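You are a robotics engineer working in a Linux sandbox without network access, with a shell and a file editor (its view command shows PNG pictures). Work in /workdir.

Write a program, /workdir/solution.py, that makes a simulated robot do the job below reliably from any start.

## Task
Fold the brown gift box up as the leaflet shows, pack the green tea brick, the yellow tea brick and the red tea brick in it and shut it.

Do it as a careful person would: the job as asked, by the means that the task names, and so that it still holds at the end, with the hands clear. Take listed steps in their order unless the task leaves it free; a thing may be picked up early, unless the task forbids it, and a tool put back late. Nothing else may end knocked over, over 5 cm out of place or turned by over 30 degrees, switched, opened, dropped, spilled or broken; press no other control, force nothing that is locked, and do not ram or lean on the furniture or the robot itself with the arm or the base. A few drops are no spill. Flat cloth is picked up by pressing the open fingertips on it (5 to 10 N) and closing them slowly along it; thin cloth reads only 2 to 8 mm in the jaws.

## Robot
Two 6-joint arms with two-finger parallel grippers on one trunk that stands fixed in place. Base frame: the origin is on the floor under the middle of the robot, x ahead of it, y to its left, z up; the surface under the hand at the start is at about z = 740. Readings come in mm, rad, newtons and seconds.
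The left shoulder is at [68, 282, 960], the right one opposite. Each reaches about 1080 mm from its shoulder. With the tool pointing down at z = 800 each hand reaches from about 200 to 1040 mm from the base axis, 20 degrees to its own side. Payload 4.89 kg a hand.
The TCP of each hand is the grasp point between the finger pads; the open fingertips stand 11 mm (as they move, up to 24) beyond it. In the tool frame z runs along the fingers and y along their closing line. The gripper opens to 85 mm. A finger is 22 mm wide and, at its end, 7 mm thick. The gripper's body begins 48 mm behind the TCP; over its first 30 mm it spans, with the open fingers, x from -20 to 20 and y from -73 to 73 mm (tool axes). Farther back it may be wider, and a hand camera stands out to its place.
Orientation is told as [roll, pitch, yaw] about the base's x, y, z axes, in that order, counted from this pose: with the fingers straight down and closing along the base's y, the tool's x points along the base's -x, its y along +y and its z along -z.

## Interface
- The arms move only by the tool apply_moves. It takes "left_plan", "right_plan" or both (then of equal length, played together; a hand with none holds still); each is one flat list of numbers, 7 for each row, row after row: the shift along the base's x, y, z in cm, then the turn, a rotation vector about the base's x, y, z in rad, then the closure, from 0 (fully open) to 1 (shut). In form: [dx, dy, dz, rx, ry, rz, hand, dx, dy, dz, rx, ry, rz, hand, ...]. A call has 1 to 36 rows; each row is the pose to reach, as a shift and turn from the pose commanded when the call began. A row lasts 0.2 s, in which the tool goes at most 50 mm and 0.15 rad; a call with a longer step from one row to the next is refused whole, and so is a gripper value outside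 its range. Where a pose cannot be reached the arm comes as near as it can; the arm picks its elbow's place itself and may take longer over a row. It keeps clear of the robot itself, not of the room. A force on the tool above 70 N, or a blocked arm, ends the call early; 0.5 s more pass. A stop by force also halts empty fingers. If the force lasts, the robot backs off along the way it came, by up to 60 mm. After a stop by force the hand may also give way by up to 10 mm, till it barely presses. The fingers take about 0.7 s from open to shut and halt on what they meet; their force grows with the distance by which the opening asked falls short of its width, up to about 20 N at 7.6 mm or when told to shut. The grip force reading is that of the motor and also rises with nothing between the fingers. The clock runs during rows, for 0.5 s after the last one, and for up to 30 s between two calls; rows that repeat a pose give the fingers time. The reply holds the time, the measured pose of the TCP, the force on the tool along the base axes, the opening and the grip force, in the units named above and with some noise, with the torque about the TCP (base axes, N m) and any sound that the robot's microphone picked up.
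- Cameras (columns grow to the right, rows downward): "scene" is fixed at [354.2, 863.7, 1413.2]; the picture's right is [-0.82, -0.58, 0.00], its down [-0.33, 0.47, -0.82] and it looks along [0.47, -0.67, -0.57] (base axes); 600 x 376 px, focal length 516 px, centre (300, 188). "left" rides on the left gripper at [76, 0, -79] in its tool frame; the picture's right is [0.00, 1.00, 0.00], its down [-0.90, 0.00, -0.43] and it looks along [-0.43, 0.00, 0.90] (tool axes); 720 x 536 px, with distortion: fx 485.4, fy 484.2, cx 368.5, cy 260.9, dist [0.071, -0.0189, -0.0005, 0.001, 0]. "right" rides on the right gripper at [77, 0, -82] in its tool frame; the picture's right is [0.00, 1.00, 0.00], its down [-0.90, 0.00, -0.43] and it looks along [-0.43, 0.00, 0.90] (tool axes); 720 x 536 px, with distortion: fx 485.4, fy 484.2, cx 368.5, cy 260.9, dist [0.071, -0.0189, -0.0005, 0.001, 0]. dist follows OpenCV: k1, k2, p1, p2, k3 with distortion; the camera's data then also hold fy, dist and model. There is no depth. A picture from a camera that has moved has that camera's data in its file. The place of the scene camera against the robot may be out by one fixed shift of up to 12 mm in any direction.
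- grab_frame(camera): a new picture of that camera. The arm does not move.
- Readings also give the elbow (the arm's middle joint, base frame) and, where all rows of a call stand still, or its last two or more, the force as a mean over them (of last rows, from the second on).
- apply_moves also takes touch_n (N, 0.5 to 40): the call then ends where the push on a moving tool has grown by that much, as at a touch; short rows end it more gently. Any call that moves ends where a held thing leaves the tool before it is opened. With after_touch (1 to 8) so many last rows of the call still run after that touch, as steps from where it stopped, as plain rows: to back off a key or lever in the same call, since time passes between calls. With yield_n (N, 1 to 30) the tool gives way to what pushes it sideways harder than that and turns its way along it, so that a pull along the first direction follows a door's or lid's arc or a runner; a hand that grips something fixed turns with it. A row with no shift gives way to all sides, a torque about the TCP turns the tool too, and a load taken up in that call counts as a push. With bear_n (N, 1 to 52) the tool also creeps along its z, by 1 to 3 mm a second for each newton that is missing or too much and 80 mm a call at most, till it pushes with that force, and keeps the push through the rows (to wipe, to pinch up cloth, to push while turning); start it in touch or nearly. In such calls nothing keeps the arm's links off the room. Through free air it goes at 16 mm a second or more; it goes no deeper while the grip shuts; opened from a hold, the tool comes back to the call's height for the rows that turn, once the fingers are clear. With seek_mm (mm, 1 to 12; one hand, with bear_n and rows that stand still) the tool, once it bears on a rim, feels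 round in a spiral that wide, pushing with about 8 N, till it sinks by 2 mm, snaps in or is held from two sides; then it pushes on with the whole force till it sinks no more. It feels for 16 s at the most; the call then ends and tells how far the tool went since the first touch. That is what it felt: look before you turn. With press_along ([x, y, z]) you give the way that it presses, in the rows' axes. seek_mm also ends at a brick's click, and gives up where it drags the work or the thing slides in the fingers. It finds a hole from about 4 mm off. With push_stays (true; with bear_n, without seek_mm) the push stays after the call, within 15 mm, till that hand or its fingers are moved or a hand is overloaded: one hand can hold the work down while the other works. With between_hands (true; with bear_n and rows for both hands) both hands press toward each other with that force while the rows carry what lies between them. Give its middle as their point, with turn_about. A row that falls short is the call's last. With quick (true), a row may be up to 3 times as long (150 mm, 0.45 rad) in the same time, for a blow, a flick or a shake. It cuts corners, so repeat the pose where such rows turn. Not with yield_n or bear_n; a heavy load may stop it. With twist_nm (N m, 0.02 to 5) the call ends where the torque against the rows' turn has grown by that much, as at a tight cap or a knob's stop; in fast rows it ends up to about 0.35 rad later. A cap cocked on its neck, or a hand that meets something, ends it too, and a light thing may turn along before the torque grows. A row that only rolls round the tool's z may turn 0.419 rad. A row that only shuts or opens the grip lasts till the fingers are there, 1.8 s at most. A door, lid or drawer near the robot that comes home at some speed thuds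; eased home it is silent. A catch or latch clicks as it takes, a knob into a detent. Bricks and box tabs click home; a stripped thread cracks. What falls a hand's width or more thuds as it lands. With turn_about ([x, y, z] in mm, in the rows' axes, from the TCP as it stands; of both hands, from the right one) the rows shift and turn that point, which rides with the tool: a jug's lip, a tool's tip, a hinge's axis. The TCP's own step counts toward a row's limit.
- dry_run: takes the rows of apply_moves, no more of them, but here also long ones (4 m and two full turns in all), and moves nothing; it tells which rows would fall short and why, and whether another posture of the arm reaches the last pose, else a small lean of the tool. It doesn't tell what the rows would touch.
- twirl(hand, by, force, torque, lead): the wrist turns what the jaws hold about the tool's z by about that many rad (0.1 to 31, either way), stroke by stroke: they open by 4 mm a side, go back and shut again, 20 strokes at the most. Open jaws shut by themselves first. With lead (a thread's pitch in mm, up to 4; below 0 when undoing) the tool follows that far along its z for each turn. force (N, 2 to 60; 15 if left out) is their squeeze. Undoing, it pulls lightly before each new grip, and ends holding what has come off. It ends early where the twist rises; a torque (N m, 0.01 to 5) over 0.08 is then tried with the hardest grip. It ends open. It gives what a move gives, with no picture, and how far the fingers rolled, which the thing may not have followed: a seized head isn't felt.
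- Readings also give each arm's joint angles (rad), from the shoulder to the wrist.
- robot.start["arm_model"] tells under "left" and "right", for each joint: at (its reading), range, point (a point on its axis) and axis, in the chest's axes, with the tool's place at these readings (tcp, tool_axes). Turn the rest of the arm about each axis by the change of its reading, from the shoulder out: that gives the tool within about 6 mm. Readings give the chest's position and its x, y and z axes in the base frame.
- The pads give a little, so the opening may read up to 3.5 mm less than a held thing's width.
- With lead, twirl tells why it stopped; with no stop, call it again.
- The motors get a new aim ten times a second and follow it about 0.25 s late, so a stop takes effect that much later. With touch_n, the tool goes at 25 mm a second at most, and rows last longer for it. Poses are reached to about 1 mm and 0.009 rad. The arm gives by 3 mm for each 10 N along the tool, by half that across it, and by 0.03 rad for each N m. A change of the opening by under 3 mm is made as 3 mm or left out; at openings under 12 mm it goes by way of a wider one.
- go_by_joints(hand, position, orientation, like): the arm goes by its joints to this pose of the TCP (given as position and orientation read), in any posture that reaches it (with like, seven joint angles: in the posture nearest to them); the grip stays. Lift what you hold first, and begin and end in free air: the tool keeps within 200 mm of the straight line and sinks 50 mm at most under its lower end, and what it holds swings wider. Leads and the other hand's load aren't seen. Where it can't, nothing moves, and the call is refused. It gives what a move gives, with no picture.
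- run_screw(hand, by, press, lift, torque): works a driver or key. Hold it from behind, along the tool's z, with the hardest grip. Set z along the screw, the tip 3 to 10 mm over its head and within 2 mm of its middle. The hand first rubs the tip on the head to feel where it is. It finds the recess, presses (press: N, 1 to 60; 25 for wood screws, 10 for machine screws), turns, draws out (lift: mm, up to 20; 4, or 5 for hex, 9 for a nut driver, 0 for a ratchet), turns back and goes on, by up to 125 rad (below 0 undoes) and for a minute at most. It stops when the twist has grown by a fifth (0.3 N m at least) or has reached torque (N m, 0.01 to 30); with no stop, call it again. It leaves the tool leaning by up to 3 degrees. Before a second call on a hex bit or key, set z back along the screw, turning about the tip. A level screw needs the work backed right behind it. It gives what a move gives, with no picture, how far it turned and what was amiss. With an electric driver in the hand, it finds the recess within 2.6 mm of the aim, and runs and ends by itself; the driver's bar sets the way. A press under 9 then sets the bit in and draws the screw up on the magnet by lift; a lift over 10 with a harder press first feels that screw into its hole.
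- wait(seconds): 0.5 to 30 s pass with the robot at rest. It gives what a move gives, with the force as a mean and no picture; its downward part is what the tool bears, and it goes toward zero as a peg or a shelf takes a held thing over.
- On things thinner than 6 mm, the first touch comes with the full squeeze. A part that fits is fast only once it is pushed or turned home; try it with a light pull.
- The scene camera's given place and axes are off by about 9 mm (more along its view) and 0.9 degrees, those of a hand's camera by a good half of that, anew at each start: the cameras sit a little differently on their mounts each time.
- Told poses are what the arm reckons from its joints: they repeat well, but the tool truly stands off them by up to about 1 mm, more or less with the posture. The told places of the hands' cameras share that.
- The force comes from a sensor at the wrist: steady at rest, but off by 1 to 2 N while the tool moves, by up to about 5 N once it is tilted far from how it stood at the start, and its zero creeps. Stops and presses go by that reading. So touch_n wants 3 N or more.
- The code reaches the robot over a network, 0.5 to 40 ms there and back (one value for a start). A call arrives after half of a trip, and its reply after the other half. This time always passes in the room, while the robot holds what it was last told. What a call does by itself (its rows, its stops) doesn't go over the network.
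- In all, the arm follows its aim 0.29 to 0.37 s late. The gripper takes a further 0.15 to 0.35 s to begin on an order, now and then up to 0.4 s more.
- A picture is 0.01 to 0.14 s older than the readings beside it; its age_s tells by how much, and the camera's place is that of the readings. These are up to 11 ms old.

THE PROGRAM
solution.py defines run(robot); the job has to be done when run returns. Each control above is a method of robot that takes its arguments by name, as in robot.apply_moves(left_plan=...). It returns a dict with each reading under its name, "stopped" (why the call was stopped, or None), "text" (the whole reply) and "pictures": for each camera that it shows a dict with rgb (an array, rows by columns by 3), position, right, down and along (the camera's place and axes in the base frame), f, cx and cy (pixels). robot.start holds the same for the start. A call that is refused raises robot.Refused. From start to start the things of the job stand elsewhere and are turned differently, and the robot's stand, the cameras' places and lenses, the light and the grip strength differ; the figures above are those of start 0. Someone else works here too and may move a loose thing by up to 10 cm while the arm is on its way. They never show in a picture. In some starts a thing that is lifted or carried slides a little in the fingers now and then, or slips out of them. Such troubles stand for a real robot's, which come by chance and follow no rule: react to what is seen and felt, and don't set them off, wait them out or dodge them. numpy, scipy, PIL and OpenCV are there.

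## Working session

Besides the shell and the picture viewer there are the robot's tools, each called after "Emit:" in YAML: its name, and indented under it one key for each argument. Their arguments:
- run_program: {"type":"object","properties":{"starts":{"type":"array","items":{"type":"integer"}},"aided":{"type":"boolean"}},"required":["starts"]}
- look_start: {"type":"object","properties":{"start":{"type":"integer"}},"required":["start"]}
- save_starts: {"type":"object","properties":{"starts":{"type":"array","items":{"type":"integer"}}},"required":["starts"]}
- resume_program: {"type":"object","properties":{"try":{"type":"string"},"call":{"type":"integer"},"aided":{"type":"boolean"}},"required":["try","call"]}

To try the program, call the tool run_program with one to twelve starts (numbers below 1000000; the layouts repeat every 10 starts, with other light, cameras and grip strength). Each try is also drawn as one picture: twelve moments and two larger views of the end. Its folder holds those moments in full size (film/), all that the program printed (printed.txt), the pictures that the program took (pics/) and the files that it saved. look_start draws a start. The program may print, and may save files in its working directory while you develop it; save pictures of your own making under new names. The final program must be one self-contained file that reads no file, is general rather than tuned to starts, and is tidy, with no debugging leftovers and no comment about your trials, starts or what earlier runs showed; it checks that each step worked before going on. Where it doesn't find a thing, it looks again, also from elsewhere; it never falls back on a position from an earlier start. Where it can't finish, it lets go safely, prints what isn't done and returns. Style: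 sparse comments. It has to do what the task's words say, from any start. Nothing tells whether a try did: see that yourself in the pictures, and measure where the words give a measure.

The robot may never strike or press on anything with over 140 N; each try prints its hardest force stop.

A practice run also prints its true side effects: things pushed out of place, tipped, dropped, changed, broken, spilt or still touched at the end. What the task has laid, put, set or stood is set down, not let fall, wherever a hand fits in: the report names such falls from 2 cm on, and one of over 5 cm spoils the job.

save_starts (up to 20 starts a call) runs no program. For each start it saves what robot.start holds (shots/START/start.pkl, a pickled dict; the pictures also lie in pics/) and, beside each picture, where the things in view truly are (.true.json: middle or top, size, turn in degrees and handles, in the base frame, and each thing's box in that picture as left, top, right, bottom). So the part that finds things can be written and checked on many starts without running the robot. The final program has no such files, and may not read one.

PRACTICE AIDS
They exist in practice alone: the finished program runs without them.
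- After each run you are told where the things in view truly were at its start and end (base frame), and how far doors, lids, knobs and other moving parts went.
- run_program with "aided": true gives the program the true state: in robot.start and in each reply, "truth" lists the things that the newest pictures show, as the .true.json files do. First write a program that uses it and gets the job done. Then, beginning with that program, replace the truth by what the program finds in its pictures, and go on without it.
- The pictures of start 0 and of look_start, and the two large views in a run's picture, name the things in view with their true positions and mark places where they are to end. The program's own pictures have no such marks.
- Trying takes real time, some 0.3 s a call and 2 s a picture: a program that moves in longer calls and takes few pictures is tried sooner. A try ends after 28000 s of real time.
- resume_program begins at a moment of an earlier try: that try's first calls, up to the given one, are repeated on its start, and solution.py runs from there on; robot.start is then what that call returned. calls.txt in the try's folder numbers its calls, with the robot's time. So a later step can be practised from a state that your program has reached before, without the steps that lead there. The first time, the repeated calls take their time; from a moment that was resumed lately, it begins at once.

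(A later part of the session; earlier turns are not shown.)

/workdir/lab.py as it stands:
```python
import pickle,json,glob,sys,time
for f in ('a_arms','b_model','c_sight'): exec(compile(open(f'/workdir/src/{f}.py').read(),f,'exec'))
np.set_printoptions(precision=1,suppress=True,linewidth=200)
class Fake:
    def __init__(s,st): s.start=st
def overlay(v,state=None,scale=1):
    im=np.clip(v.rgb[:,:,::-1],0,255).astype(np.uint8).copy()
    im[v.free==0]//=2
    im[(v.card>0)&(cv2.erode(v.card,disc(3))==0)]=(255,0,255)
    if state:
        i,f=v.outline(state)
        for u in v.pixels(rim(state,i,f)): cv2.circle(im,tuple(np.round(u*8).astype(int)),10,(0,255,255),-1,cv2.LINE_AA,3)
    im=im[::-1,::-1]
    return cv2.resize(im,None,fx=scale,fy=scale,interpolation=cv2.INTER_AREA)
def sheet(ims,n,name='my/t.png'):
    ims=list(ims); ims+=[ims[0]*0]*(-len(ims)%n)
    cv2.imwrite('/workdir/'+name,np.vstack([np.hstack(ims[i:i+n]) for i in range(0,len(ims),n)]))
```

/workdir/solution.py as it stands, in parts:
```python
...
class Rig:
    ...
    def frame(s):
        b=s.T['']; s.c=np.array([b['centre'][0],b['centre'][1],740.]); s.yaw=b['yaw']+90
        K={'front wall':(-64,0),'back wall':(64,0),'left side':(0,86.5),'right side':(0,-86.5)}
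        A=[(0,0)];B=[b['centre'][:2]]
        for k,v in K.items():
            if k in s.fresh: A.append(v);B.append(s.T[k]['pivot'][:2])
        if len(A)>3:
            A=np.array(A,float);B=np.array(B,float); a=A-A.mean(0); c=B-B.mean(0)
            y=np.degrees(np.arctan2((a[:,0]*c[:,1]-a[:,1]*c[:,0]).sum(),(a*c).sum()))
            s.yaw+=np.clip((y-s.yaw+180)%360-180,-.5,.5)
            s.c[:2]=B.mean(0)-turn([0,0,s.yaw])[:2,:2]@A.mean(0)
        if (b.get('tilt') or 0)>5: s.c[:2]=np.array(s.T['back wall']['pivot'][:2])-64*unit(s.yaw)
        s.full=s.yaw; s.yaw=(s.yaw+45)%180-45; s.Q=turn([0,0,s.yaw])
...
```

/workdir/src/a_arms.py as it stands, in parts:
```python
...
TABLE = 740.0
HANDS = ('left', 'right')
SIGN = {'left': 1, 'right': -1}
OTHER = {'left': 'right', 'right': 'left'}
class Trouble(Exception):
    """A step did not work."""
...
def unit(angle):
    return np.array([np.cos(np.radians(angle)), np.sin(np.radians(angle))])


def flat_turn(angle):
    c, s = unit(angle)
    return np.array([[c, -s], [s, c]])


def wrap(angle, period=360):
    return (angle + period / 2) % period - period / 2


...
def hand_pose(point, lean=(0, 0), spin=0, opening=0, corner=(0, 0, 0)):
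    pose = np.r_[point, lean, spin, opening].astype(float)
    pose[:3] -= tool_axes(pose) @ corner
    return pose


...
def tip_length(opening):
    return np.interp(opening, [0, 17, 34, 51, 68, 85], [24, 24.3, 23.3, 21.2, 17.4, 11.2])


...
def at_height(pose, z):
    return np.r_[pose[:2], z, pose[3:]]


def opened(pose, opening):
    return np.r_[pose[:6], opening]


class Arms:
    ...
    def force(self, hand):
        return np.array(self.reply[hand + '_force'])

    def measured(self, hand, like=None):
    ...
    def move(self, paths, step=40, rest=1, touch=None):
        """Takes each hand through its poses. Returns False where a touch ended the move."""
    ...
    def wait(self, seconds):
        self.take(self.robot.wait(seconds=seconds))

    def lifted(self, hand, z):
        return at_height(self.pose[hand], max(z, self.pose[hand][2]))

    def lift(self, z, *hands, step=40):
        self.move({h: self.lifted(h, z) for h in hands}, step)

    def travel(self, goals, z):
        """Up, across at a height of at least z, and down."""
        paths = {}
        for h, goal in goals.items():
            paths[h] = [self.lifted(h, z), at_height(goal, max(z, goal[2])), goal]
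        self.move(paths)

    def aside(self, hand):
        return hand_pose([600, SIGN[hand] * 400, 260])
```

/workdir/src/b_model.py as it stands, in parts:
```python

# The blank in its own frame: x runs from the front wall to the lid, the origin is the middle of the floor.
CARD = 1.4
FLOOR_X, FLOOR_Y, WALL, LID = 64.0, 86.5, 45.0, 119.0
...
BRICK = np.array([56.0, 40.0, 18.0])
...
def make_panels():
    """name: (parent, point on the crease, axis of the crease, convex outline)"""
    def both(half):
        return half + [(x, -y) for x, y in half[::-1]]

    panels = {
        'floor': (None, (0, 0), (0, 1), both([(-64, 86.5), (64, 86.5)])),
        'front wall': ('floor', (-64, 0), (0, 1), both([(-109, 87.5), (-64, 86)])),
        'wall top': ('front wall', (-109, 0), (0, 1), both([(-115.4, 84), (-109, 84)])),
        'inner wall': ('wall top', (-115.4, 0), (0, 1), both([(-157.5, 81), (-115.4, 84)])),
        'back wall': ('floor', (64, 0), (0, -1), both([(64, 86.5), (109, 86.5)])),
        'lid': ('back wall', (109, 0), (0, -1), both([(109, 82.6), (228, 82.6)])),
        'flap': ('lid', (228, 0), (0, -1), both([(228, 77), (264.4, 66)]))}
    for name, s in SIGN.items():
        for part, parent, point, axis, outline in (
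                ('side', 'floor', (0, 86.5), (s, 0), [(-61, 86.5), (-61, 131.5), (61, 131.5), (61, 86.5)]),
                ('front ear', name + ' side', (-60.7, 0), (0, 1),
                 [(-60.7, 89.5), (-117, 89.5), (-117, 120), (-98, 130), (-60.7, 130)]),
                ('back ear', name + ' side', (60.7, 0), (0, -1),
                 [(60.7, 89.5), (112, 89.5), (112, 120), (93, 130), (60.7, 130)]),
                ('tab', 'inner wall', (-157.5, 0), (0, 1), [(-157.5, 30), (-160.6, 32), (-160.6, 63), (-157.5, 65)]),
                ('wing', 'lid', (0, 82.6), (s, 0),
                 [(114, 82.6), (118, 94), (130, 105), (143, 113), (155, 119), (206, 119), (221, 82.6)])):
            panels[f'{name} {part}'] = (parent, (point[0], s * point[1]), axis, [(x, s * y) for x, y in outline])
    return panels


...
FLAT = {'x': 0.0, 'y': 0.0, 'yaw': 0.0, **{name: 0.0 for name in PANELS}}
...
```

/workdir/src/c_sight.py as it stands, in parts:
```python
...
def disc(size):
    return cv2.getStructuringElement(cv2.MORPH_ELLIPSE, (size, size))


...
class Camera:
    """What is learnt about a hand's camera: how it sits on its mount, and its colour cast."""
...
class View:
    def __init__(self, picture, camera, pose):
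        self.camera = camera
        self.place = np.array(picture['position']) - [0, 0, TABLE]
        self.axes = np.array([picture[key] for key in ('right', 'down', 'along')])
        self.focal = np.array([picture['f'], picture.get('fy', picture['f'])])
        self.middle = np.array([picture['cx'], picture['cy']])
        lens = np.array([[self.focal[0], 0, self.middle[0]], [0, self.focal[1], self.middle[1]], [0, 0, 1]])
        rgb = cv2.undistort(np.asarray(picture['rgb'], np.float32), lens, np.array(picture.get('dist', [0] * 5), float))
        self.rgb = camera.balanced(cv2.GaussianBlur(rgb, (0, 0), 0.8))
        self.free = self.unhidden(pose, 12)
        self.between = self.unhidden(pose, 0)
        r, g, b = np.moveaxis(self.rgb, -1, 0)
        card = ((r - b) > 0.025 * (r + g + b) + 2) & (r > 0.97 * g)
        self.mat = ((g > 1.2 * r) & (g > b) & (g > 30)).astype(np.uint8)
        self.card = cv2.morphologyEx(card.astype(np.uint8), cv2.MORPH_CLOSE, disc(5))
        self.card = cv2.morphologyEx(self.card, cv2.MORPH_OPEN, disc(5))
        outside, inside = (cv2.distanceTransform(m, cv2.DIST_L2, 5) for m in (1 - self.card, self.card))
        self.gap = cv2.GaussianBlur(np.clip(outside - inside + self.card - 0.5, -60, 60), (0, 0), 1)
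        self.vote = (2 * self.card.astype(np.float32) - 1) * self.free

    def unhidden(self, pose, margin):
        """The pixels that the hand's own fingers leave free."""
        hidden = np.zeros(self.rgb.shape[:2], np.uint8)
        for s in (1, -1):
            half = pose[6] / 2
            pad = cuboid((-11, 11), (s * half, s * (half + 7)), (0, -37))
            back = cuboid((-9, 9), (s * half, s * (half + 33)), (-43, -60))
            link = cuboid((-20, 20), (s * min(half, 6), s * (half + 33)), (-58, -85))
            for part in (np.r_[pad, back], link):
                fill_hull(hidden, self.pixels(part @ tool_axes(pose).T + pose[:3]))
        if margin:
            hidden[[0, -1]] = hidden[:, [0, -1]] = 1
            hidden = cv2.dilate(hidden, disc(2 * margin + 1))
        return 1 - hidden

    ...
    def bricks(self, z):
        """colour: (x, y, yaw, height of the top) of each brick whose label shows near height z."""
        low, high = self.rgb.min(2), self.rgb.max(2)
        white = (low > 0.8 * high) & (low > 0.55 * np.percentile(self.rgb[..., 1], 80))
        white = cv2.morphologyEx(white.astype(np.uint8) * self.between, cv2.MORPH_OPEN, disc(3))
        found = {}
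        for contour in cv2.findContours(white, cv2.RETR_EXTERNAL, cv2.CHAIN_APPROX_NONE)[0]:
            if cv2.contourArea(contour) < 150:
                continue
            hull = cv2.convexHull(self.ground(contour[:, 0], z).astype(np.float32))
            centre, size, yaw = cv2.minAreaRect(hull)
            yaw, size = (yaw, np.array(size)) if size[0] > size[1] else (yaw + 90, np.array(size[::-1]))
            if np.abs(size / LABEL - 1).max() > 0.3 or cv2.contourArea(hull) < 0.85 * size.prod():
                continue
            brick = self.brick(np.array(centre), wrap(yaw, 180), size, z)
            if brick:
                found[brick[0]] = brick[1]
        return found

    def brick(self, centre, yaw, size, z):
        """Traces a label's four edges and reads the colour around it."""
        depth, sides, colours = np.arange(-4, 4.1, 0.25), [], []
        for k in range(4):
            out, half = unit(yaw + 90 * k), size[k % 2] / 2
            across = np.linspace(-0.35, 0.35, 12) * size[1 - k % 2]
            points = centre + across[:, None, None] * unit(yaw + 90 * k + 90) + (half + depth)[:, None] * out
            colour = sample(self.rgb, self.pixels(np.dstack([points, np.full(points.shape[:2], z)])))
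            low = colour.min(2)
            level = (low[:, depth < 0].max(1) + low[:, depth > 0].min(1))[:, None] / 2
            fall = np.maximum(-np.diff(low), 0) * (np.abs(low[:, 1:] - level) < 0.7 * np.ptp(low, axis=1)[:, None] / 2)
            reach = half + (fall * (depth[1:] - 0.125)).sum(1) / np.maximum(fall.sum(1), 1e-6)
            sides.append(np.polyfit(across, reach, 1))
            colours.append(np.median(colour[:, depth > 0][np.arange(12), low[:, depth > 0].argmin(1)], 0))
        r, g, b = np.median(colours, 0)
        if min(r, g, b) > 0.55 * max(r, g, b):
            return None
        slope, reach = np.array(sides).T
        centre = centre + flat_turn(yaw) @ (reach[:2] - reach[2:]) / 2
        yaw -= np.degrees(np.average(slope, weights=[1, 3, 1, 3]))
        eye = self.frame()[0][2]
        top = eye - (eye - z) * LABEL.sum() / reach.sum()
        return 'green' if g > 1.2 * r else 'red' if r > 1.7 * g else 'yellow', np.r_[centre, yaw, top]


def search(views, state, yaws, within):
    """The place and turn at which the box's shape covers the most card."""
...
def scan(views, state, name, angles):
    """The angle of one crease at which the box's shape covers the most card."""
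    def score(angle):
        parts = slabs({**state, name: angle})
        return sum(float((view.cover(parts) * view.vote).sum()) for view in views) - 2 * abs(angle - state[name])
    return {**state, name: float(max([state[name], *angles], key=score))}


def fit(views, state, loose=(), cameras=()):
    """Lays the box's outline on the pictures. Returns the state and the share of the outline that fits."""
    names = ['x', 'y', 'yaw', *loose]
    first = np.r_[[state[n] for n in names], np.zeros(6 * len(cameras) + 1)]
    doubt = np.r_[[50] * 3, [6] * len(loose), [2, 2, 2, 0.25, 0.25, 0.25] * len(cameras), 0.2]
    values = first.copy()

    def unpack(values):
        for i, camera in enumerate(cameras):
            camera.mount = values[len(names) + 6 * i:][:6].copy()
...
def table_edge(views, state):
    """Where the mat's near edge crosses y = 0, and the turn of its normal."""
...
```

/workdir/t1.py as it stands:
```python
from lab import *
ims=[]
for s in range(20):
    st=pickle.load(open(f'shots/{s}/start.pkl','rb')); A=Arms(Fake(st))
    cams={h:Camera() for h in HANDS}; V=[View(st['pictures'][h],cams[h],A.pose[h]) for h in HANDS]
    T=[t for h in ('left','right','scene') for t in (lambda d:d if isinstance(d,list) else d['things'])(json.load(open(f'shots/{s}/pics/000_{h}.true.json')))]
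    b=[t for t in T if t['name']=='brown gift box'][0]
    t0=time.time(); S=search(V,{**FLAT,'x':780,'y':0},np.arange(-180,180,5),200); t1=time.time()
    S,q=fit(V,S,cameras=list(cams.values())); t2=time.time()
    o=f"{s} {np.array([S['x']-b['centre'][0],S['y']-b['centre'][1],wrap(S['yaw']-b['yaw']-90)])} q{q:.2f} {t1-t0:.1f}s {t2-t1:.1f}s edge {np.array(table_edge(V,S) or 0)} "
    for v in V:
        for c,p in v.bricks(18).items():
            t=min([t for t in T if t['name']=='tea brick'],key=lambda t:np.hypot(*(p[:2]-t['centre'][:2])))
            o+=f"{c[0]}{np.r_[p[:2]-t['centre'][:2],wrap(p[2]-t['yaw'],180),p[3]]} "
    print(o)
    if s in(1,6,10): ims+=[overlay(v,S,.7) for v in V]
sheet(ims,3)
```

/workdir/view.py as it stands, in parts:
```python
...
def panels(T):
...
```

```bash
cd /workdir/src; python3 - <<'E'
s=open('c_sight.py').read()
s=s.replace("""        if min(r, g, b) > 0.55 * max(r, g, b):
            return None
""","""        tests = {'green': g > 1.35 * r and g > 1.2 * b, 'red': r > 1.55 * g, 'yellow': min(r, g) > 1.35 * b}
        names = [name for name, passed in tests.items() if passed]
        if not names:
            return None
""").replace("""return 'green' if g > 1.2 * r else 'red' if r > 1.7 * g else 'yellow', np.r_[centre, yaw, top]""","return names[0], np.r_[centre, yaw, top]")
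s=s.replace("self.free = self.unhidden(pose, 12)\n        self.between = self.unhidden(pose, 0)","self.free = self.unhidden(pose, 30 if not camera.mount.any() else 16)")
s=s.replace("white.astype(np.uint8) * self.between","white.astype(np.uint8)")
s=s.replace("""        if margin:
            hidden[[0, -1]] = hidden[:, [0, -1]] = 1
            hidden = cv2.dilate(hidden, disc(2 * margin + 1))
        return 1 - hidden""","""        hidden |= cv2.dilate((self.rgb.max(2) == 0).astype(np.uint8), disc(3))
        hidden = cv2.dilate(hidden, disc(2 * margin + 1))
        hidden[:6] = hidden[-6:] = hidden[:, :6] = hidden[:, -6:] = 1
        return 1 - hidden""")
s=s.replace("""        hidden |= cv2.dilate((self.rgb.max(2) == 0).astype(np.uint8), disc(3))
        hidden = cv2.dilate(hidden, disc(2 * margin + 1))
        hidden[:6] = hidden[-6:] = hidden[:, :6] = hidden[:, -6:] = 1
        return 1 - hidden""","""        border = np.pad(self.rgb.max(2)[1:-1, 1:-1] == 0, 1, constant_values=True).astype(np.uint8)
        return 1 - (cv2.dilate(hidden, disc(2 * margin + 1)) | cv2.dilate(border, disc(17)))""")
open('c_sight.py','w').write(s)
E
cat > d_job.py <<'E'


COLOURS = ('green', 'yellow', 'red')
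SIDES = ['left side', 'right side']
EARS = [f'{side} {end} ear' for side in HANDS for end in ('back', 'front')]
WINGS = ['left wing', 'right wing']
NEAR_CORNER = (-11, 0, 0)


class Frame:
    def __init__(self, origin, yaw):
        self.origin, self.yaw, self.axes = np.array(origin, float), yaw, flat_turn(yaw)

    def point(self, x, y):
        return self.origin + self.axes @ [x, y]

    def local(self, point):
        return (point[:2] - self.origin) @ self.axes

    def pose(self, point, lean=(0, 0), spin=0, opening=0, corner=(0, 0, 0)):
        return hand_pose([*self.point(*point[:2]), point[2]], self.axes @ lean, spin + self.yaw, opening, corner)


def beneath(angle, radius):
    """How far out and how high a point on a panel's outer face is, from its crease."""
    out, up = unit(angle)
    return radius * out + CARD * up, CARD + radius * up - CARD * out


def viewpoint(target, distance, lean=(0, 0), spin=0, opening=0):
    eye = np.array([76, 0, -79 - tip_length(opening)])
    return hand_pose([*target[:2], 0], lean, spin, opening, eye + distance * np.array([-0.28, 0, 0.96]))


class Eyes:
    """Keeps track of the box, the bricks and the table's edge."""

    def __init__(self, robot):
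        self.robot = robot
        self.arms = Arms(robot)
        self.cameras = {hand: Camera() for hand in HANDS}
        self.box = dict(FLAT)
        self.bricks = {}
        self.views = []
        self.edge = None

    def picture(self, hand):
        pose = self.arms.measured(hand, self.arms.pose[hand])
        picture = self.robot.grab_frame(camera=hand)['pictures'][hand]
        return View(picture, self.cameras[hand], pose)

    def pictures(self, poses):
        self.arms.travel(poses, 220, rest=2)
        return [self.picture(hand) for hand in poses]

    def sweep(self):
        views = []
        for x, lean in ((640, 0), (740, -18)):
            views += self.pictures({h: hand_pose([x, SIGN[h] * 210, 330], (lean, 0)) for h in HANDS})
        return views

    def survey(self):
        """Finds everything, and fits the cameras' mounts to views of the blank from all round."""
        for _ in range(3):
            views = self.sweep()
            blank = search(views, {**FLAT, 'x': 800.0}, np.arange(-180, 180, 5), 300)
            middle = Frame((blank['x'], blank['y']), blank['yaw']).point(50, 0)
            for hand in HANDS:
                self.arms.travel({OTHER[hand]: self.arms.aside(OTHER[hand])}, 220)
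                for spin in (-80, 80):
                    views += self.pictures({hand: viewpoint(middle, 390, (-8, 0), spin)})
            self.box, share = fit(views, blank, cameras=list(self.cameras.values()))
            edge = table_edge(views, self.box)
            if share > 0.8 and edge:
                self.edge = Frame((edge[0] - 2, 0), edge[1])
                self.note_bricks(views)
                return
            self.arms.travel({h: self.arms.aside(h) for h in HANDS}, 220)
        raise Trouble('the blank was not found')

    def note_bricks(self, views):
        nearest = {}
        for view in views:
            for colour, brick in view.bricks(BRICK[2]).items():
                far = np.linalg.norm(brick[:2] - view.place[:2])
                if far < nearest.get(colour, np.inf):
                    nearest[colour], self.bricks[colour] = far, np.r_[brick[:3], BRICK[2]]

    def look(self, loose=(), scanned=(), slant=0, middle=40):
        """Measures the box's place and the creases that are loose; the scanned ones may be at any angle."""
        for attempt in range(3):
            target = self.ahead().point(middle, 0)
            lean = slant - 8 * attempt
            self.views = self.pictures({h: viewpoint(target, 420, (lean, SIGN[h] * 22)) for h in HANDS})
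            box = search(self.views, self.box, self.box['yaw'] + np.arange(-20, 21, 4) * (1 + 3 * attempt), 150)
            box, share = fit(self.views, box, loose)
            for name in scanned:
                box = scan(self.views, box, name, range(0, 131, 6))
            if scanned:
                box, share = fit(self.views, box, loose)
            if share > 0.7:
                self.box = box
                return box
        raise Trouble('the box is not in the shape that it should have')

    def ahead(self):
        """The box's frame with x toward the lid."""
        return Frame((self.box['x'], self.box['y']), wrap(self.box['yaw']))

    def behind(self):
        """The box's frame with x toward the front wall."""
        return Frame((self.box['x'], self.box['y']), wrap(self.box['yaw'] + 180))


class Job(Eyes):
    def __init__(self, robot):
        super().__init__(robot)
        self.held = {}
        self.packed = {}

    # Bricks

    def find_brick(self, colour):
        for _ in range(2):
            self.note_bricks(self.sweep())
            if colour in self.bricks:
                return
        raise Trouble(f'the {colour} brick was not found')

    def grip_on(self, hand, brick, lengthwise, opening):
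        """The pose for gripping a brick, leaning toward the shoulder where it lies far off."""
        away = brick[:2] - [68, SIGN[hand] * 282]
        far, bearing = np.linalg.norm(away), np.degrees(np.arctan2(away[1], away[0]))
        spin = bearing + wrap(brick[2] + 90 * lengthwise - bearing, 180)
        lean = np.clip((far - 860) / 3.6 / max(unit(spin - bearing)[0], 0.5), 0, 40)
        z = brick[3] - BRICK[2] + 7 + 0.06 * lean
        return hand_pose([*brick[:2], z], -lean * unit(spin), spin, opening)

    def pick(self, colour, lengthwise=None):
        """Takes up a brick and returns the hand that holds it."""
        arms = self.arms
        for _ in range(8):
            if colour not in self.bricks:
                self.find_brick(colour)
            brick = self.bricks[colour]
            hand = 'left' if brick[1] > 0 else 'right'
            if lengthwise is None:
                lengthwise = abs(wrap(brick[2], 180)) > 45
            width = BRICK[0 if lengthwise else 1]
            grip = self.grip_on(hand, brick, lengthwise, width + 24)
            arms.travel({OTHER[hand]: arms.aside(OTHER[hand]), hand: at_height(grip, 130)}, 220, rest=2)
            for height in (grip[2] + 28, None):
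                seen = self.picture(hand).bricks(brick[3]).get(colour)
                if seen is None:
                    del self.bricks[colour]
                    break
                moved = np.linalg.norm(seen[:2] - self.bricks[colour][:2])
                self.bricks[colour] = brick = np.r_[seen[:3], brick[3]]
                if moved > (40 if height else 8):
                    break
                grip = self.grip_on(hand, brick, lengthwise, width + 24)
                if height:
                    arms.move({hand: [at_height(grip, 100), at_height(grip, height)]}, rest=3)
            else:
                arms.move({hand: at_height(grip, grip[2] + 22)}, rest=0)
                if arms.move({hand: grip}, 4, touch=6):
                    arms.move({hand: opened(grip, width - 10)}, rest=3)
                    if abs(arms.width(hand) - width) < 4:
                        self.held[hand] = colour, width, grip[2] - brick[3] + BRICK[2]
                        return hand
                    arms.move({hand: grip}, rest=3)
                arms.lift(60, hand, step=15)
        raise Trouble(f'the {colour} brick could not be gripped')

    def carry(self, hand, path):
        """Returns whether the brick is still in the fingers at the end of the path."""
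        colour, width, _ = self.held[hand]
        for pose in path:
            self.arms.move({hand: opened(pose, width - 10)}, 25)
            if self.arms.width(hand) < width - 7:
                del self.held[hand]
                self.bricks.pop(colour, None)
                return False
        return True

    def set_down(self, hand, surface, clearance):
        """Lowers the brick and lets it go, unless something is in the way."""
        arms = self.arms
        _, width, height = self.held[hand]
        above, goal = arms.pose[hand], at_height(arms.pose[hand], surface + height - 0.5)
        if not arms.move({hand: goal}, 4, touch=5) and arms.pose[hand][2] > goal[2] + 10:
            arms.move({hand: above}, 10)
            return False
        arms.move({hand: opened(arms.pose[hand], width + clearance)}, rest=3)
        del self.held[hand]
        arms.lift(70, hand, step=12)
        return True

    def in_the_way(self, point):
        """Whether a brick here could be met by the blank on its way to the edge, or by the folding."""
        start, end = self.ahead().point(35, 0), self.edge.point(110, 0)
        return min(np.linalg.norm(point - p) for p in np.linspace(start, end, 10)) < 290

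    def clear_bricks(self):
        for _ in range(10):
            for colour in COLOURS:
                if colour not in self.bricks:
                    self.find_brick(colour)
            awkward = [c for c in COLOURS if self.in_the_way(self.bricks[c][:2]) or self.bricks[c][0] > 930]
            if not awkward:
                return
            self.park(awkward[0])
        raise Trouble('the bricks could not be moved out of the way')

    def park(self, colour):
        hand = self.pick(colour)
        grip = self.arms.pose[hand]
        others = [brick[:2] for c, brick in self.bricks.items() if c != colour]
        spots = [self.edge.point(x, SIGN[hand] * y) for y in (370, 410, 450) for x in range(130, 241, 20)]
        spots = [p for p in spots if not self.in_the_way(p) and all(np.linalg.norm(p - o) > 100 for o in others)]
        spot = min(spots, key=lambda p: np.linalg.norm(p - grip[:2])) if spots else None
        if spot is None:
            raise Trouble('there is no room to put a brick aside')
        clear = all(min(np.linalg.norm(p - o) for p in np.linspace(grip[:2], spot, 30)) > 85 for o in others)
        z = grip[2] + (12 if clear else 28)
        goal = hand_pose([*spot, z], (-np.linalg.norm(grip[3:5]), 0))
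        lengthwise = self.held[hand][1] == BRICK[0]
        if self.carry(hand, [at_height(grip, z), goal]):
            if not self.set_down(hand, 0, 20):
                raise Trouble('a brick could not be put aside')
            self.bricks[colour] = np.r_[spot, 90 * lengthwise, BRICK[2]]

    # The flat blank

    def line_up(self):
        """Drags the blank to the table's edge, front wall first, so that a finger can get under its panels."""
        for _ in range(12):
            now = self.ahead()
            x, y = self.edge.local(now.origin)
            askew = wrap(self.edge.yaw - now.yaw)
            if abs(askew) < 1 and abs(x - 24) < 2.5 and abs(y) < 25:
                return
            middle = now.point(35, 0)
            room = (self.edge.local(middle)[0] - 20) / 95
            most = 2 * np.degrees(np.arcsin(np.clip(room, 0, 0.55)))
            goal = self.edge.point(24 + 35 if abs(askew) < 20 else 110, 0)
            self.drag(middle, goal, np.clip(askew, -most, most))
            self.look()
        raise Trouble('the blank could not be lined up with the edge')

    def drag(self, start, goal, angle):
        def fingers(share, z):
            across = 95 * unit(self.edge.yaw + 90 + angle * (share - 0.5))
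            middle = start + (goal - start) * share
            return {h: hand_pose([*middle + s * across, z], (0, s * 12), s * -90 + angle * (share - 0.5))
                    for h, s in SIGN.items()}

        self.arms.travel(fingers(0, 15), 120)
        self.arms.move(fingers(0, 1), 5)
        path = [fingers(share, 1) for share in np.linspace(0, 1, 13)]
        self.arms.move({h: [row[h] for row in path] for h in HANDS}, 10)
        self.arms.lift(20, *HANDS, step=6)
        place = goal + flat_turn(angle) @ (self.ahead().origin - start)
        self.box.update(x=place[0], y=place[1], yaw=self.box['yaw'] + angle)

    def hold(self, frame, hand, point, lean=(0, 25), z=90):
        """Presses the card to the table with one finger."""
        s = SIGN[hand]
        finger = frame.pose([*point, 15], (lean[0], s * lean[1]), s * -90)
        self.arms.travel({hand: finger}, z, rest=0)
        self.arms.move({hand: at_height(finger, -4)}, 6)

    # The tray

    def fold_side(self, hand, top):
        arms, frame, s = self.arms, self.ahead(), SIGN[hand]

        def finger(out, z):
            return frame.pose([-50, s * (FLOOR_Y + out), z], (-6, s * 35), s * -90, corner=NEAR_CORNER)

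        arms.travel({hand: finger(64, 90)}, 90)
        self.hold(frame, OTHER[hand], (8, -s * 10))
        arms.move({hand: [finger(64, 20), finger(64, -16), finger(36, -16)]
                   + [finger(*beneath(a, 34)) for a in np.linspace(-26, top, 26)]})
        arms.wait(25)
        arms.move({hand: [finger(*beneath(a, 34)) for a in np.linspace(top, 50, 12)] + [finger(44, 40), finger(44, 90)]})
        arms.lift(90, OTHER[hand], step=20)

    def fold_sides(self):
        for hand in HANDS:
            self.fold_side(hand, 158)
        self.box.update({name: 86 for name in SIDES})
        self.look(SIDES, SIDES)

    def fold_ear(self, hand, end, top):
        arms, frame, s = self.arms, self.ahead(), SIGN[hand]

        def finger(angle, z=14):
            x, y = flat_turn(angle) @ [40, -12]
            return frame.pose([end * (60.7 + x), s * (88 - y), z], (0, s * 8), s * -90)

        arms.travel({hand: finger(-35)}, 70, rest=0)
        arms.move({hand: [finger(a) for a in np.linspace(-35, top, 25)]})
        arms.wait(10)
        arms.move({hand: [finger(a) for a in np.linspace(top, 45, 10)] + [finger(45, 90)]})

    def fold_ears(self):
        for hand in HANDS:
            s = SIGN[hand]
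            self.arms.travel({hand: self.ahead().pose([60, s * 180, 120], (0, s * 8), s * -90)}, 90)
            self.hold(self.ahead(), OTHER[hand], (8, -s * 25))
            self.fold_ear(hand, 1, 145)
            self.fold_ear(hand, -1, 122)
            self.arms.lift(90, OTHER[hand], step=20)
        self.box.update({name: 84 for name in EARS})
        self.look(SIDES + EARS, EARS)

    def roll_front(self):
        """Raises the front wall and rolls its inner part over the ears."""
        arms, frame = self.arms, self.ahead()

        def lifter(out, z):
            return frame.pose([-FLOOR_X - out, 0, z], (-35, 0), corner=NEAR_CORNER)

        def roller(angle):
            lean = -np.interp(angle, [0, 30, 90, 150], [35, 30, 10, 0])
            with_edge = 90 - angle > -lean
            crease = np.array([np.interp(angle, [30, 60], [-64, -66.5]), WALL + CARD])
            x, z = crease + flat_turn(90 - angle) @ [42 if with_edge else 29, np.interp(angle, [60, 180], [1.4, 6.4])]
            return frame.pose([x, 0, z], (lean, 0), 90, corner=(0, -6.5 if with_edge else 6.5, 0))

        arms.travel({'right': lifter(126, 90)}, 90)
        self.hold(frame, 'left', (45, 0), (20, 8))
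        arms.move({'right': [lifter(126, -30), lifter(76, -30)] + [lifter(*beneath(a, 78)) for a in range(-20, 86, 5)]})
        arms.move({'right': roller(-5)})
        for first, last in ((0, 60), (60, 100), (100, 150)):
            arms.move({'right': [roller(a) for a in np.arange(first, last + 1, 2.5)]})
        arms.wait(10)
        arms.move({'right': [roller(a) for a in range(150, 0, -10)] + [frame.pose([-140, 0, 90], (-35, 0), 90)]})

    def squeeze_front(self):
        """Takes the rolled wall between the jaws and shuts them till its tabs are in the slots."""
        arms, frame = self.arms, self.ahead()

        def inner(x, z, opening, lean):
            return frame.pose([x, 0, z], (lean, 0), 90, opening, (0, opening / 2, 0))

        def jaws(x, z, opening, lean=0):
            return frame.pose([x, 0, z], (lean, 0), 90, opening)

        arms.move({'right': [inner(-150, 70, 70, -50), inner(-100, 15, 70, -50)]})
        arms.move({'right': [inner(*p) for p in ((-80, 20, 70, -50), (-65, 25, 70, -50), (-65, 25, 50, -42),
                                                 (-65, 24, 42, -32), (-65.5, 17, 36, -18), (-65.5, 10, 32, -6),
                                                 (-65.5, 6, 28, 0))]}, 5)
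        for p in ((-54, 6, 22), (-55, 6, 15), (-57, 7, 8, -3), (-59, 8, 0, -6), (-61, 8, 0)):
            arms.move({'right': jaws(*p)}, 4, rest=2)
        shut = arms.width('right') < 11
        arms.move({'right': jaws(-61, 8, 24)}, rest=3)
        arms.lift(90, *HANDS, step=15)
        return shut

    def fold_front(self):
        self.roll_front()
        self.squeeze_front()
        self.box.update({name: 89 for name in SIDES + EARS[1::2]})
        self.box.update({'front wall': 90, 'wall top': 88, 'inner wall': 92})
        self.look(['front wall', 'wall top'], ['front wall'])

    def move_tray(self, origin, yaw):
        """Slides the tray round by its front wall."""
        arms, frame = self.arms, self.ahead()
        start = self.box['yaw']

        def jaws(frame, z, opening):
            return frame.pose([-61, 0, z], spin=90, opening=opening)

        frame.yaw = start = wrap(start + 90) - 90
        yaw = wrap(yaw + 90) - 90
        arms.travel({'left': arms.aside('left'), 'right': jaws(frame, 70, 26)}, 220)
        arms.move({'right': jaws(frame, 14, 26)}, 15)
        arms.move({'right': jaws(frame, 14, 0)}, rest=2)
        middle, goal = frame.point(80, 0), Frame(origin, yaw).point(80, 0)
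        frames = []
        for share in np.linspace(0, 1, 25):
            now = start + (yaw - start) * share
            frames.append(Frame(middle + (goal - middle) * share - 80 * unit(now), now))
        arms.move({'right': [jaws(f, 20, 0) for f in frames]}, 20)
        arms.move({'right': jaws(frames[-1], 14, 0)}, 5)
        arms.move({'right': jaws(frames[-1], 14, 26)}, rest=3)
        arms.lift(70, 'right', step=20)
        self.box.update(x=origin[0], y=origin[1], yaw=yaw)

    def turn_round(self):
        self.move_tray(self.edge.point(163, -15), self.edge.yaw - 180)
        self.look(['back wall'])

    def click_tabs(self):
        arms, frame = self.arms, self.behind()
        arms.travel({'left': arms.aside('left'), 'right': frame.pose([59, 0, 58], spin=-90)}, 90)
        for z in (42, 38, 34, 30):
            arms.move({'right': at_height(arms.pose['right'], z)}, 3, rest=2)
            if arms.clicks >= 2:
                break
        arms.lift(90, 'right', step=10)

    # The lid

    def under_lid(self, frame, wall, lid=0, radius=100):
        crease = np.array([-FLOOR_X, CARD]) + WALL * unit(180 - wall)
        x, z = crease + flat_turn(180 - wall - lid) @ [radius, CARD]
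        return frame.pose([x, -12, z], (-35, 0), corner=NEAR_CORNER)

    def raise_back(self):
        """Stands the back wall up, then lays the lid down again, as its wings can't be folded in the air."""
        arms, frame = self.arms, self.behind()

        def presser(angle):
            x, z = flat_turn(angle) @ [68, CARD]
            return frame.pose([-FLOOR_X - x, -10, CARD + z], (0, -25), 90)

        outside = frame.pose([-290, -12, -35], (-35, 0), corner=NEAR_CORNER)
        arms.travel({'right': outside}, 110)
        self.hold(frame, 'left', (-15, 15), (15, 15))
        arms.move({'right': [self.under_lid(frame, a, 0, 141) for a in range(-10, 101, 5)]})
        arms.move({'right': [self.under_lid(frame, a, 0, 141) for a in range(100, 30, -6)]
                   + [at_height(outside, 130), at_height(outside, 210)]})
        arms.move({'right': [at_height(presser(65), 235)] + [presser(a) for a in range(65, -1, -5)]})
        arms.move({'right': at_height(presser(0), -4)}, 6)
        arms.wait(20)
        arms.move({'left': arms.lifted('left', 90)}, 8)

    def fold_wing(self, hand, top):
        arms, frame, s = self.arms, self.behind(), SIGN[hand]

        def finger(out, z):
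            return frame.pose([-195, s * (82.6 + out), z], (0, s * 35), s * -90, corner=NEAR_CORNER)

        arms.travel({hand: finger(58, 20)}, 150, rest=0)
        arms.move({hand: [finger(58, -12), finger(30, -12)] + [finger(*beneath(a, 27)) for a in np.linspace(-20, top, 26)]})
        arms.wait(15)
        arms.move({hand: [finger(*beneath(a, 27)) for a in np.linspace(top, 60, 12)] + [finger(28, 50), finger(28, 90)]})

    def fold_flap(self, top):
        arms, frame = self.arms, self.behind()

        def finger(out, z):
            return frame.pose([-228 - out, -10, z], (-35, 0), corner=NEAR_CORNER)

        arms.travel({'right': finger(62, -16)}, 90, rest=0)
        arms.move({'right': [finger(29, -16)] + [finger(*beneath(a, 27)) for a in np.linspace(-30, top, 26)]})
        arms.wait(15)
        arms.move({'right': [finger(*beneath(a, 27)) for a in np.linspace(top, 60, 12)] + [finger(32, 50), finger(32, 90)]})

    def fold_lid(self):
        self.fold_wing('left', 160)
        self.hold(self.behind(), 'left', (-135, 25))
        self.arms.lift(90, 'right', step=20)
        self.fold_wing('right', 160)
        self.fold_flap(108)
        self.arms.lift(90, 'left', step=10)
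        self.box.update({'left wing': 94, 'right wing': 94, 'flap': 60, 'back wall': 5})
        self.look(WINGS + ['flap', 'back wall', 'floor'], WINGS + ['flap', 'back wall'], middle=80)

    def stand_lid(self):
        arms, frame = self.arms, self.behind()
        outside = frame.pose([-265, -12, -25], (-35, 0))
        arms.travel({'right': outside}, 110)
        self.hold(frame, 'left', (-15, 15), (15, 15))
        arms.move({'right': [self.under_lid(frame, -10)] + [self.under_lid(frame, a, min(a, 12)) for a in range(0, 89, 4)]})
        arms.wait(10)
        arms.move({'right': [self.under_lid(frame, a) for a in range(88, 35, -8)] + [at_height(outside, 70)]})
        arms.lift(220, *HANDS, step=25)
        self.box.update({'back wall': 46, 'floor': 0})
        self.look(WINGS + ['flap', 'back wall', 'lid'], ['back wall'], -15)

    def turn_sideways(self):
        self.move_tray(self.edge.point(105, 0), self.edge.yaw - 90)
        self.look(WINGS + ['flap', 'back wall', 'lid'], slant=-15)

    def pack(self):
        for colour, (x, y, lengthwise) in zip(COLOURS, ((26, -19, True), (-28, -19, True), (-1, 42, False))):
            for _ in range(4):
                if self.put_in(colour, x, y, lengthwise):
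                    break
            else:
                raise Trouble(f'the {colour} brick could not be put in')
            self.look(['back wall', 'flap'], slant=-15)

    def put_in(self, colour, x, y, lengthwise):
        arms, frame = self.arms, self.behind()
        hand = self.pick(colour, lengthwise)
        grip, spin = arms.pose[hand], -180 if lengthwise else -90
        start = frame.local(grip)
        path = [at_height(grip, 35)]
        if start[0] < -40:
            path += [frame.pose([min(start[0], -300), -140, 35], spin=spin), frame.pose([-250, -140, 72], spin=spin),
                     frame.pose([-30, -140, 72], spin=spin)]
        else:
            near = start * min(1, 190 / np.linalg.norm(start))
            path += [frame.pose([*near, z], spin=spin) for z in (35, 72)]
        above = frame.pose([x, y, 72], spin=spin, opening=grip[6])
        if not self.carry(hand, path + [above]):
            return False
        seen = self.picture(hand).bricks(72 - self.held[hand][2] + BRICK[2]).get(colour)
        if seen is not None:
            above[:2] -= np.clip(seen[:2] - above[:2], -10, 10)
        if not self.carry(hand, [above, at_height(above, 40)]):
            return False
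        if not self.set_down(hand, 2 * CARD, 6):
            raise Trouble(f'the {colour} brick does not go in')
        self.packed[colour] = x, y
        return True

    def shut(self):
        arms, frame = self.arms, self.behind()

        def pusher(wall, lid, lean):
            crease = np.array([-FLOOR_X, CARD]) + WALL * unit(180 - wall)
            x, z = crease + flat_turn(180 - wall - lid) @ [55, CARD]
            return frame.pose([x, 0, z], (lean, 0), -90, corner=(0, 6.5, 0))

        def cradle(lid, opening, lean):
            x, z = np.array([-FLOOR_X, WALL + CARD]) + flat_turn(90 - lid) @ [55, CARD]
            return frame.pose([x, 0, z], (lean, 0), -90, opening, (0, opening / 2 + 3, 0))

        def helper(x, z, lean=20, corner=(0, 0, 0)):
            return frame.pose([x, 0, z], (lean, 0), -180, corner=corner)

        def tucker(x, z):
            return helper(x, z, 12, NEAR_CORNER)

        arms.travel({'right': frame.pose([-235, 0, 60], (-35, 0), -90), 'left': helper(62, 60)}, 230)
        arms.move({'left': helper(62, 41)}, 5)
        arms.move({'right': [pusher(a, max(0, a - 50) / 3, -45) for a in range(31, 89, 4)]})
        arms.move({'right': [pusher(90, a, np.interp(a, [12, 58], [-45, -28])) for a in range(12, 59, 2)]})
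        arms.move({'right': [cradle(58, opening, -28) for opening in (0, 40, 75)]}, 5)
        arms.move({'right': [cradle(58, 75, -42), cradle(58, 63, -42)]}, 4)
        arms.move({'left': [helper(62, 56), helper(110, 60)]})
        arms.move({'left': [helper(110, 100), tucker(85, 78)], 'right': cradle(69, 63, -34)}, 10)
        arms.move({'left': [tucker(70, 76), tucker(58, 72), tucker(47, 69)]}, 3)
        for lid, x, z in ((74, 48, 62), (78, 50, 57), (82, 52, 55)):
            arms.move({'left': tucker(x, z), 'right': cradle(lid, 63, lid / 2 - 68)}, 3)
        arms.move({'left': [tucker(75, 56), helper(90, 100), helper(50, 100, 0), helper(50, 75, 0)]}, 10)
        arms.move({'left': helper(50, 56, 0)}, 3)
        arms.move({'right': frame.pose([-110, 0, 110], (-34, 0), -90, 63)})
        arms.move({'left': helper(52, 46, 0)}, 3)
        arms.wait(25)
        arms.lift(70, 'left', step=5)
        self.box.update({'back wall': 88, 'lid': 92, 'flap': 88})
        self.look(['back wall', 'lid'], ['lid', 'flap'], -25, 0)

    def let_go(self):
        for hand in list(self.held):
            self.set_down(hand, 0, 12)
        self.arms.travel({h: self.arms.aside(h) for h in HANDS}, 220)


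STEPS = (('finding the things', Job.survey), ('moving the bricks aside', Job.clear_bricks),
         ('lining the blank up', Job.line_up), ('folding the sides', Job.fold_sides),
         ('folding the ears', Job.fold_ears), ('folding the front wall', Job.fold_front),
         ('turning the tray round', Job.turn_round), ('clicking the tabs home', Job.click_tabs),
         ('raising the back wall', Job.raise_back), ('folding the wings and the flap', Job.fold_lid),
         ('standing the lid up', Job.stand_lid), ('turning the box sideways', Job.turn_sideways),
         ('packing the bricks', Job.pack), ('shutting the lid', Job.shut))


def run(robot):
    job = Job(robot)
    for number, (_, step) in enumerate(STEPS):
        try:
            step(job)
        except (Trouble, robot.Refused) as trouble:
            print(f'Stopped: {trouble}. Not done:', ', '.join(name for name, _ in STEPS[number:]) + '.')
            break
    else:
        print('The box is folded, packed and shut.')
    try:
        job.let_go()
    except (Trouble, robot.Refused) as trouble:
        print(f'The hands could not be drawn back: {trouble}')
E
python3 - <<'E'
s=open('/workdir/src/a_arms.py').read()
s=s.replace("def travel(self, goals, z):","def travel(self, goals, z, rest=1):").replace("        self.move(paths)\n\n    def aside","        self.move(paths, rest=rest)\n\n    def aside")
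open('/workdir/src/a_arms.py','w').write(s)
E
cat > z_dev.py <<'E'


import pickle, time, traceback
np.set_printoptions(precision=1, suppress=True, linewidth=250)
LOG, FULL = open('log.txt', 'w'), open('full.txt', 'w')
SHORT = {'lid': 'LID', 'lid flap': 'FL', 'flap': 'FL', 'left lid wing': 'LW', 'right lid wing': 'RW', 'floor': 'tilt'}
def short(k): return SHORT.get(k) or ''.join(w[0] for w in k.split()).upper()
def log(*a):
    print(*a, file=LOG, flush=True); print(*a, file=FULL, flush=True)
class Spy:
    def __init__(s, robot, n0):
        s.r = robot; s.Refused = robot.Refused; s.start = robot.start; s.n = n0; s.T = {}; s.fresh = []; s.B = []; s.job = None; s.hist = []; s.note(s.start)
    def note(s, r):
        if r.get('truth'):
            s.fresh = []; s.B = [t for t in r['truth'] if t['name'] == 'tea brick']
            for t in r['truth']:
                k = t['name'].replace('brown gift box', '').strip()
                if k != 'tea brick': s.T[k] = t; s.fresh.append(k)
    def angles(s):
        return ' '.join(f"{short(k)}={t['now']:.0f}{'' if k in s.fresh else '?'}" for k, t in sorted(s.T.items()) if abs(t.get('now', 0)) > 0.6)
    def __getattr__(s, name):
        def call(**kw):
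            r = getattr(s.r, name)(**kw); s.n += 1; s.note(r)
            odd = [l for l in r['text'].split('\n') if (':' not in l[:34] or l.startswith(('sound', 'heard'))) and 'joints allow' not in l and not l.startswith('stopped')]
            if name != 'grab_frame':
                if odd: log(f'  [{s.n}] TEXT', str(odd)[:300])
                if r.get('stopped'): log(f'  [{s.n}] STOP', r['stopped'][:110])
                A = s.job.arms; old = A.reply; A.reply = r
                f = s.job.behind() if abs(wrap(s.job.box['yaw'])) > 60 and s.job.box['front wall'] else s.job.ahead()
                o = f'[{s.n}] '; Q = {h: A.measured(h) for h in HANDS}
                for h in HANDS:
                    if h + '_plan' in kw or np.linalg.norm(A.force(h)) > 4:
                        q = Q[h]; o += f"{h[0]}:{np.r_[f.local(q), q[2]].round().astype(int)} F{np.r_[A.force(h)[:2] @ f.axes, A.force(h)[2]]} " + (f'w{q[6]:.1f} ' if q[6] > 1 else '')
                A.reply = old; b = s.T.get('')
                if b: o += f"box{f.local(np.array(b['centre'])).round().astype(int)} {wrap(b['yaw'] + 90 - s.job.box['yaw']):.0f} {b.get('tilt') or ''} " + s.angles()
                print(o, file=FULL, flush=True)
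                s.hist.append((f'{s.n} ', {h: q + [0, 0, TABLE, 0, 0, 0, 0] for h, q in Q.items()}, dict(s.T), np.r_[f.origin, TABLE], f.yaw, list(s.B)))
            elif s.job:
                h = kw['camera']; A = s.job.arms
                pickle.dump((r['pictures'][h], h, A.measured(h, A.pose[h]), r.get('truth'), s.job.cameras[h].mount, s.job.cameras[h].gain, dict(s.job.box)), open(f'v{s.n:03d}.pkl', 'wb'))
            return r
        return call
_fit = fit
def fit(views, state, loose=(), cameras=()):
    S, q = _fit(views, state, loose, cameras); b = SPY.T.get('')
    o = f"  [{SPY.n}] fit q{q:.2f} {np.array([S['x'], S['y'], S['yaw']])} "
    if b: o += f"err{np.array([S['x'] - b['centre'][0], S['y'] - b['centre'][1], wrap(S['yaw'] - b['yaw'] - 90)])} "
    o += ' '.join(f'{short(k)}={S[k]:.0f}' for k in loose)
    for c in cameras: o += f' {c.mount}'
    SPY.last_fit = o + (' | ' + SPY.angles() if loose and b else ''); print(o, file=FULL, flush=True)
    if cameras or q <= 0.7: log(SPY.last_fit)
    return S, q
_look = Eyes.look
def look(self, *a, **k):
    r = _look(self, *a, **k); log(SPY.last_fit); return r
Eyes.look = look
_bricks = View.bricks
def bricks(self, z):
    F = _bricks(self, z); o = ''
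    for c, p in F.items():
        o += f'{c}{p} '
        if SPY.B:
            t = min(SPY.B, key=lambda t: np.hypot(*(p[:2] - t['centre'][:2]))); o += f"err{np.r_[p[:2] - t['centre'][:2], wrap(p[2] - t['yaw'], 180), p[3] - (t['centre'][2] + 9 - TABLE)]} "
    print(f'  [{SPY.n}] bricks z{z:.0f}', o, file=FULL, flush=True); return F
View.bricks = bricks
KEEP = ('box', 'bricks', 'packed')
def run(robot):
    global SPY
    first, n0, saved = 0, 0, None
    if RESUME:
        first = RESUME[1]; saved = pickle.load(open(f'/workdir/runs/{RESUME[0]}/state{first}.pkl', 'rb')); n0 = saved['n']
    SPY = Spy(robot, n0); job = SPY.job = Job(SPY)
    if saved:
        for k in KEEP: setattr(job, k, saved[k])
        job.edge = Frame(*saved['edge']); job.arms.pose = saved['pose']; job.arms.clicks = saved['clicks']
        for h in HANDS: job.cameras[h].mount, job.cameras[h].gain = saved['cams'][h]
    t0 = time.time()
    try:
        for i, (name, step) in list(enumerate(STEPS))[first:LAST]:
            if job.edge: pickle.dump({**{k: getattr(job, k) for k in KEEP}, 'n': SPY.n, 'edge': (job.edge.origin, job.edge.yaw), 'pose': job.arms.pose, 'clicks': job.arms.clicks, 'cams': {h: (c.mount, c.gain) for h, c in job.cameras.items()}}, open(f'state{i}.pkl', 'wb'))
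            log(f'== {i} {step.__name__} from call {SPY.n}' + (f' edge {job.edge.origin[0]:.1f} {job.edge.yaw:.1f}' if i == 1 else ''))
            step(job)
        log('END', SPY.n, f'{time.time() - t0:.0f}s', SPY.angles())
    except Exception as e:
        log('FAILED', SPY.n, repr(e)[:300], ' < '.join(f'{f.name}:{f.lineno}' for f in traceback.extract_tb(e.__traceback__)[::-1][:5]))
    pickle.dump(SPY.hist, open('hist.pkl', 'wb'))
E
cd /workdir; cat > mk.sh <<'E'
#!/bin/sh
# mk.sh final | mk.sh dev [LAST] [run step]
cd /workdir
cat src/a_arms.py src/b_model.py src/c_sight.py src/d_job.py > solution.py
if [ "$1" = dev ]; then
  cat src/z_dev.py >> solution.py
  echo "LAST = ${2:-99}" >> solution.py
  if [ -n "$3" ]; then echo "RESUME = ('$3', $4)" >> solution.py; python3 -c "import pickle;print('resume at call',pickle.load(open('runs/$3/state$4.pkl','rb'))['n'])"; else echo "RESUME = None" >> solution.py; fi
fi
python3 -m py_compile solution.py
E
cat > r.sh <<'E'
cd /workdir; for D in $(ls -d runs/* | tail -${1:-1}); do echo "## $D"; cat $D/log.txt; tail -5 $D/printed.txt; done
E
python3 t1.py | cut -c1-170 | head -8; sh mk.sh dev
```

```text
0 [ 9.1 -6.7 -0.6] q1.00 0.4s 0.1s edge [586.1  -0.4] r[11.6 -6.6 -0.   9.4] y[ 4.7 -5.5 -0.9  4.7] g[ 6.5 -5.  -1.   4.1] 
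1 [ 0.6 -0.9 -0.1] q0.96 0.6s 0.2s edge [627.4   0. ] r[ 0.5 -0.3 -0.4 13.9] g[ 1.2 -2.4 -0.5 17. ] 
2 [0.4 1.7 0.6] q1.00 0.5s 0.1s edge 0 r[-1.2  3.1  0.6 14.3] g[-0.2  1.   0.3 15.3] y[-0.8  4.8 -0.7 14.7] 
3 [-1.2 -2.4  0.2] q0.95 0.5s 0.2s edge [630.2   0.4] r[ 3.  -1.4  0.1  9.1] g[ 3.7 -3.3  0.6  3.2] 
4 [-7.  -1.3 -0. ] q0.92 0.5s 0.2s edge [620.9  -0.2] r[-4.6 -1.3  0.2  5.4] y[-7.1 -3.5  0.   6.2] g[-5.8 -3.  -0.3 10.4] 
5 [4.4 2.  0.1] q1.00 0.5s 0.2s edge [583.9   0.3] r[2.5 1.8 0.6 9.6] y[ 0.7  0.  -1.2  8.8] g[ 1.8  2.5 -0.4 12. ] 
6 [-3.6 -1.3 -0.3] q0.99 0.5s 0.1s edge [673.3   0.2] r[-5.3 -1.   0.   3.2] y[-4.3 -1.3  0.8  7.1] g[-3.7 -2.2  0.7 11. ] 
7 [-2.2 -1.2 -0.4] q1.00 0.6s 0.2s edge [574.   -0.3] r[-0.9 -2.6  0.1 11.4] y[-2.4 -3.1  0.3  7.7] g[-2.6 -2.  -0.3 12.3] 
```

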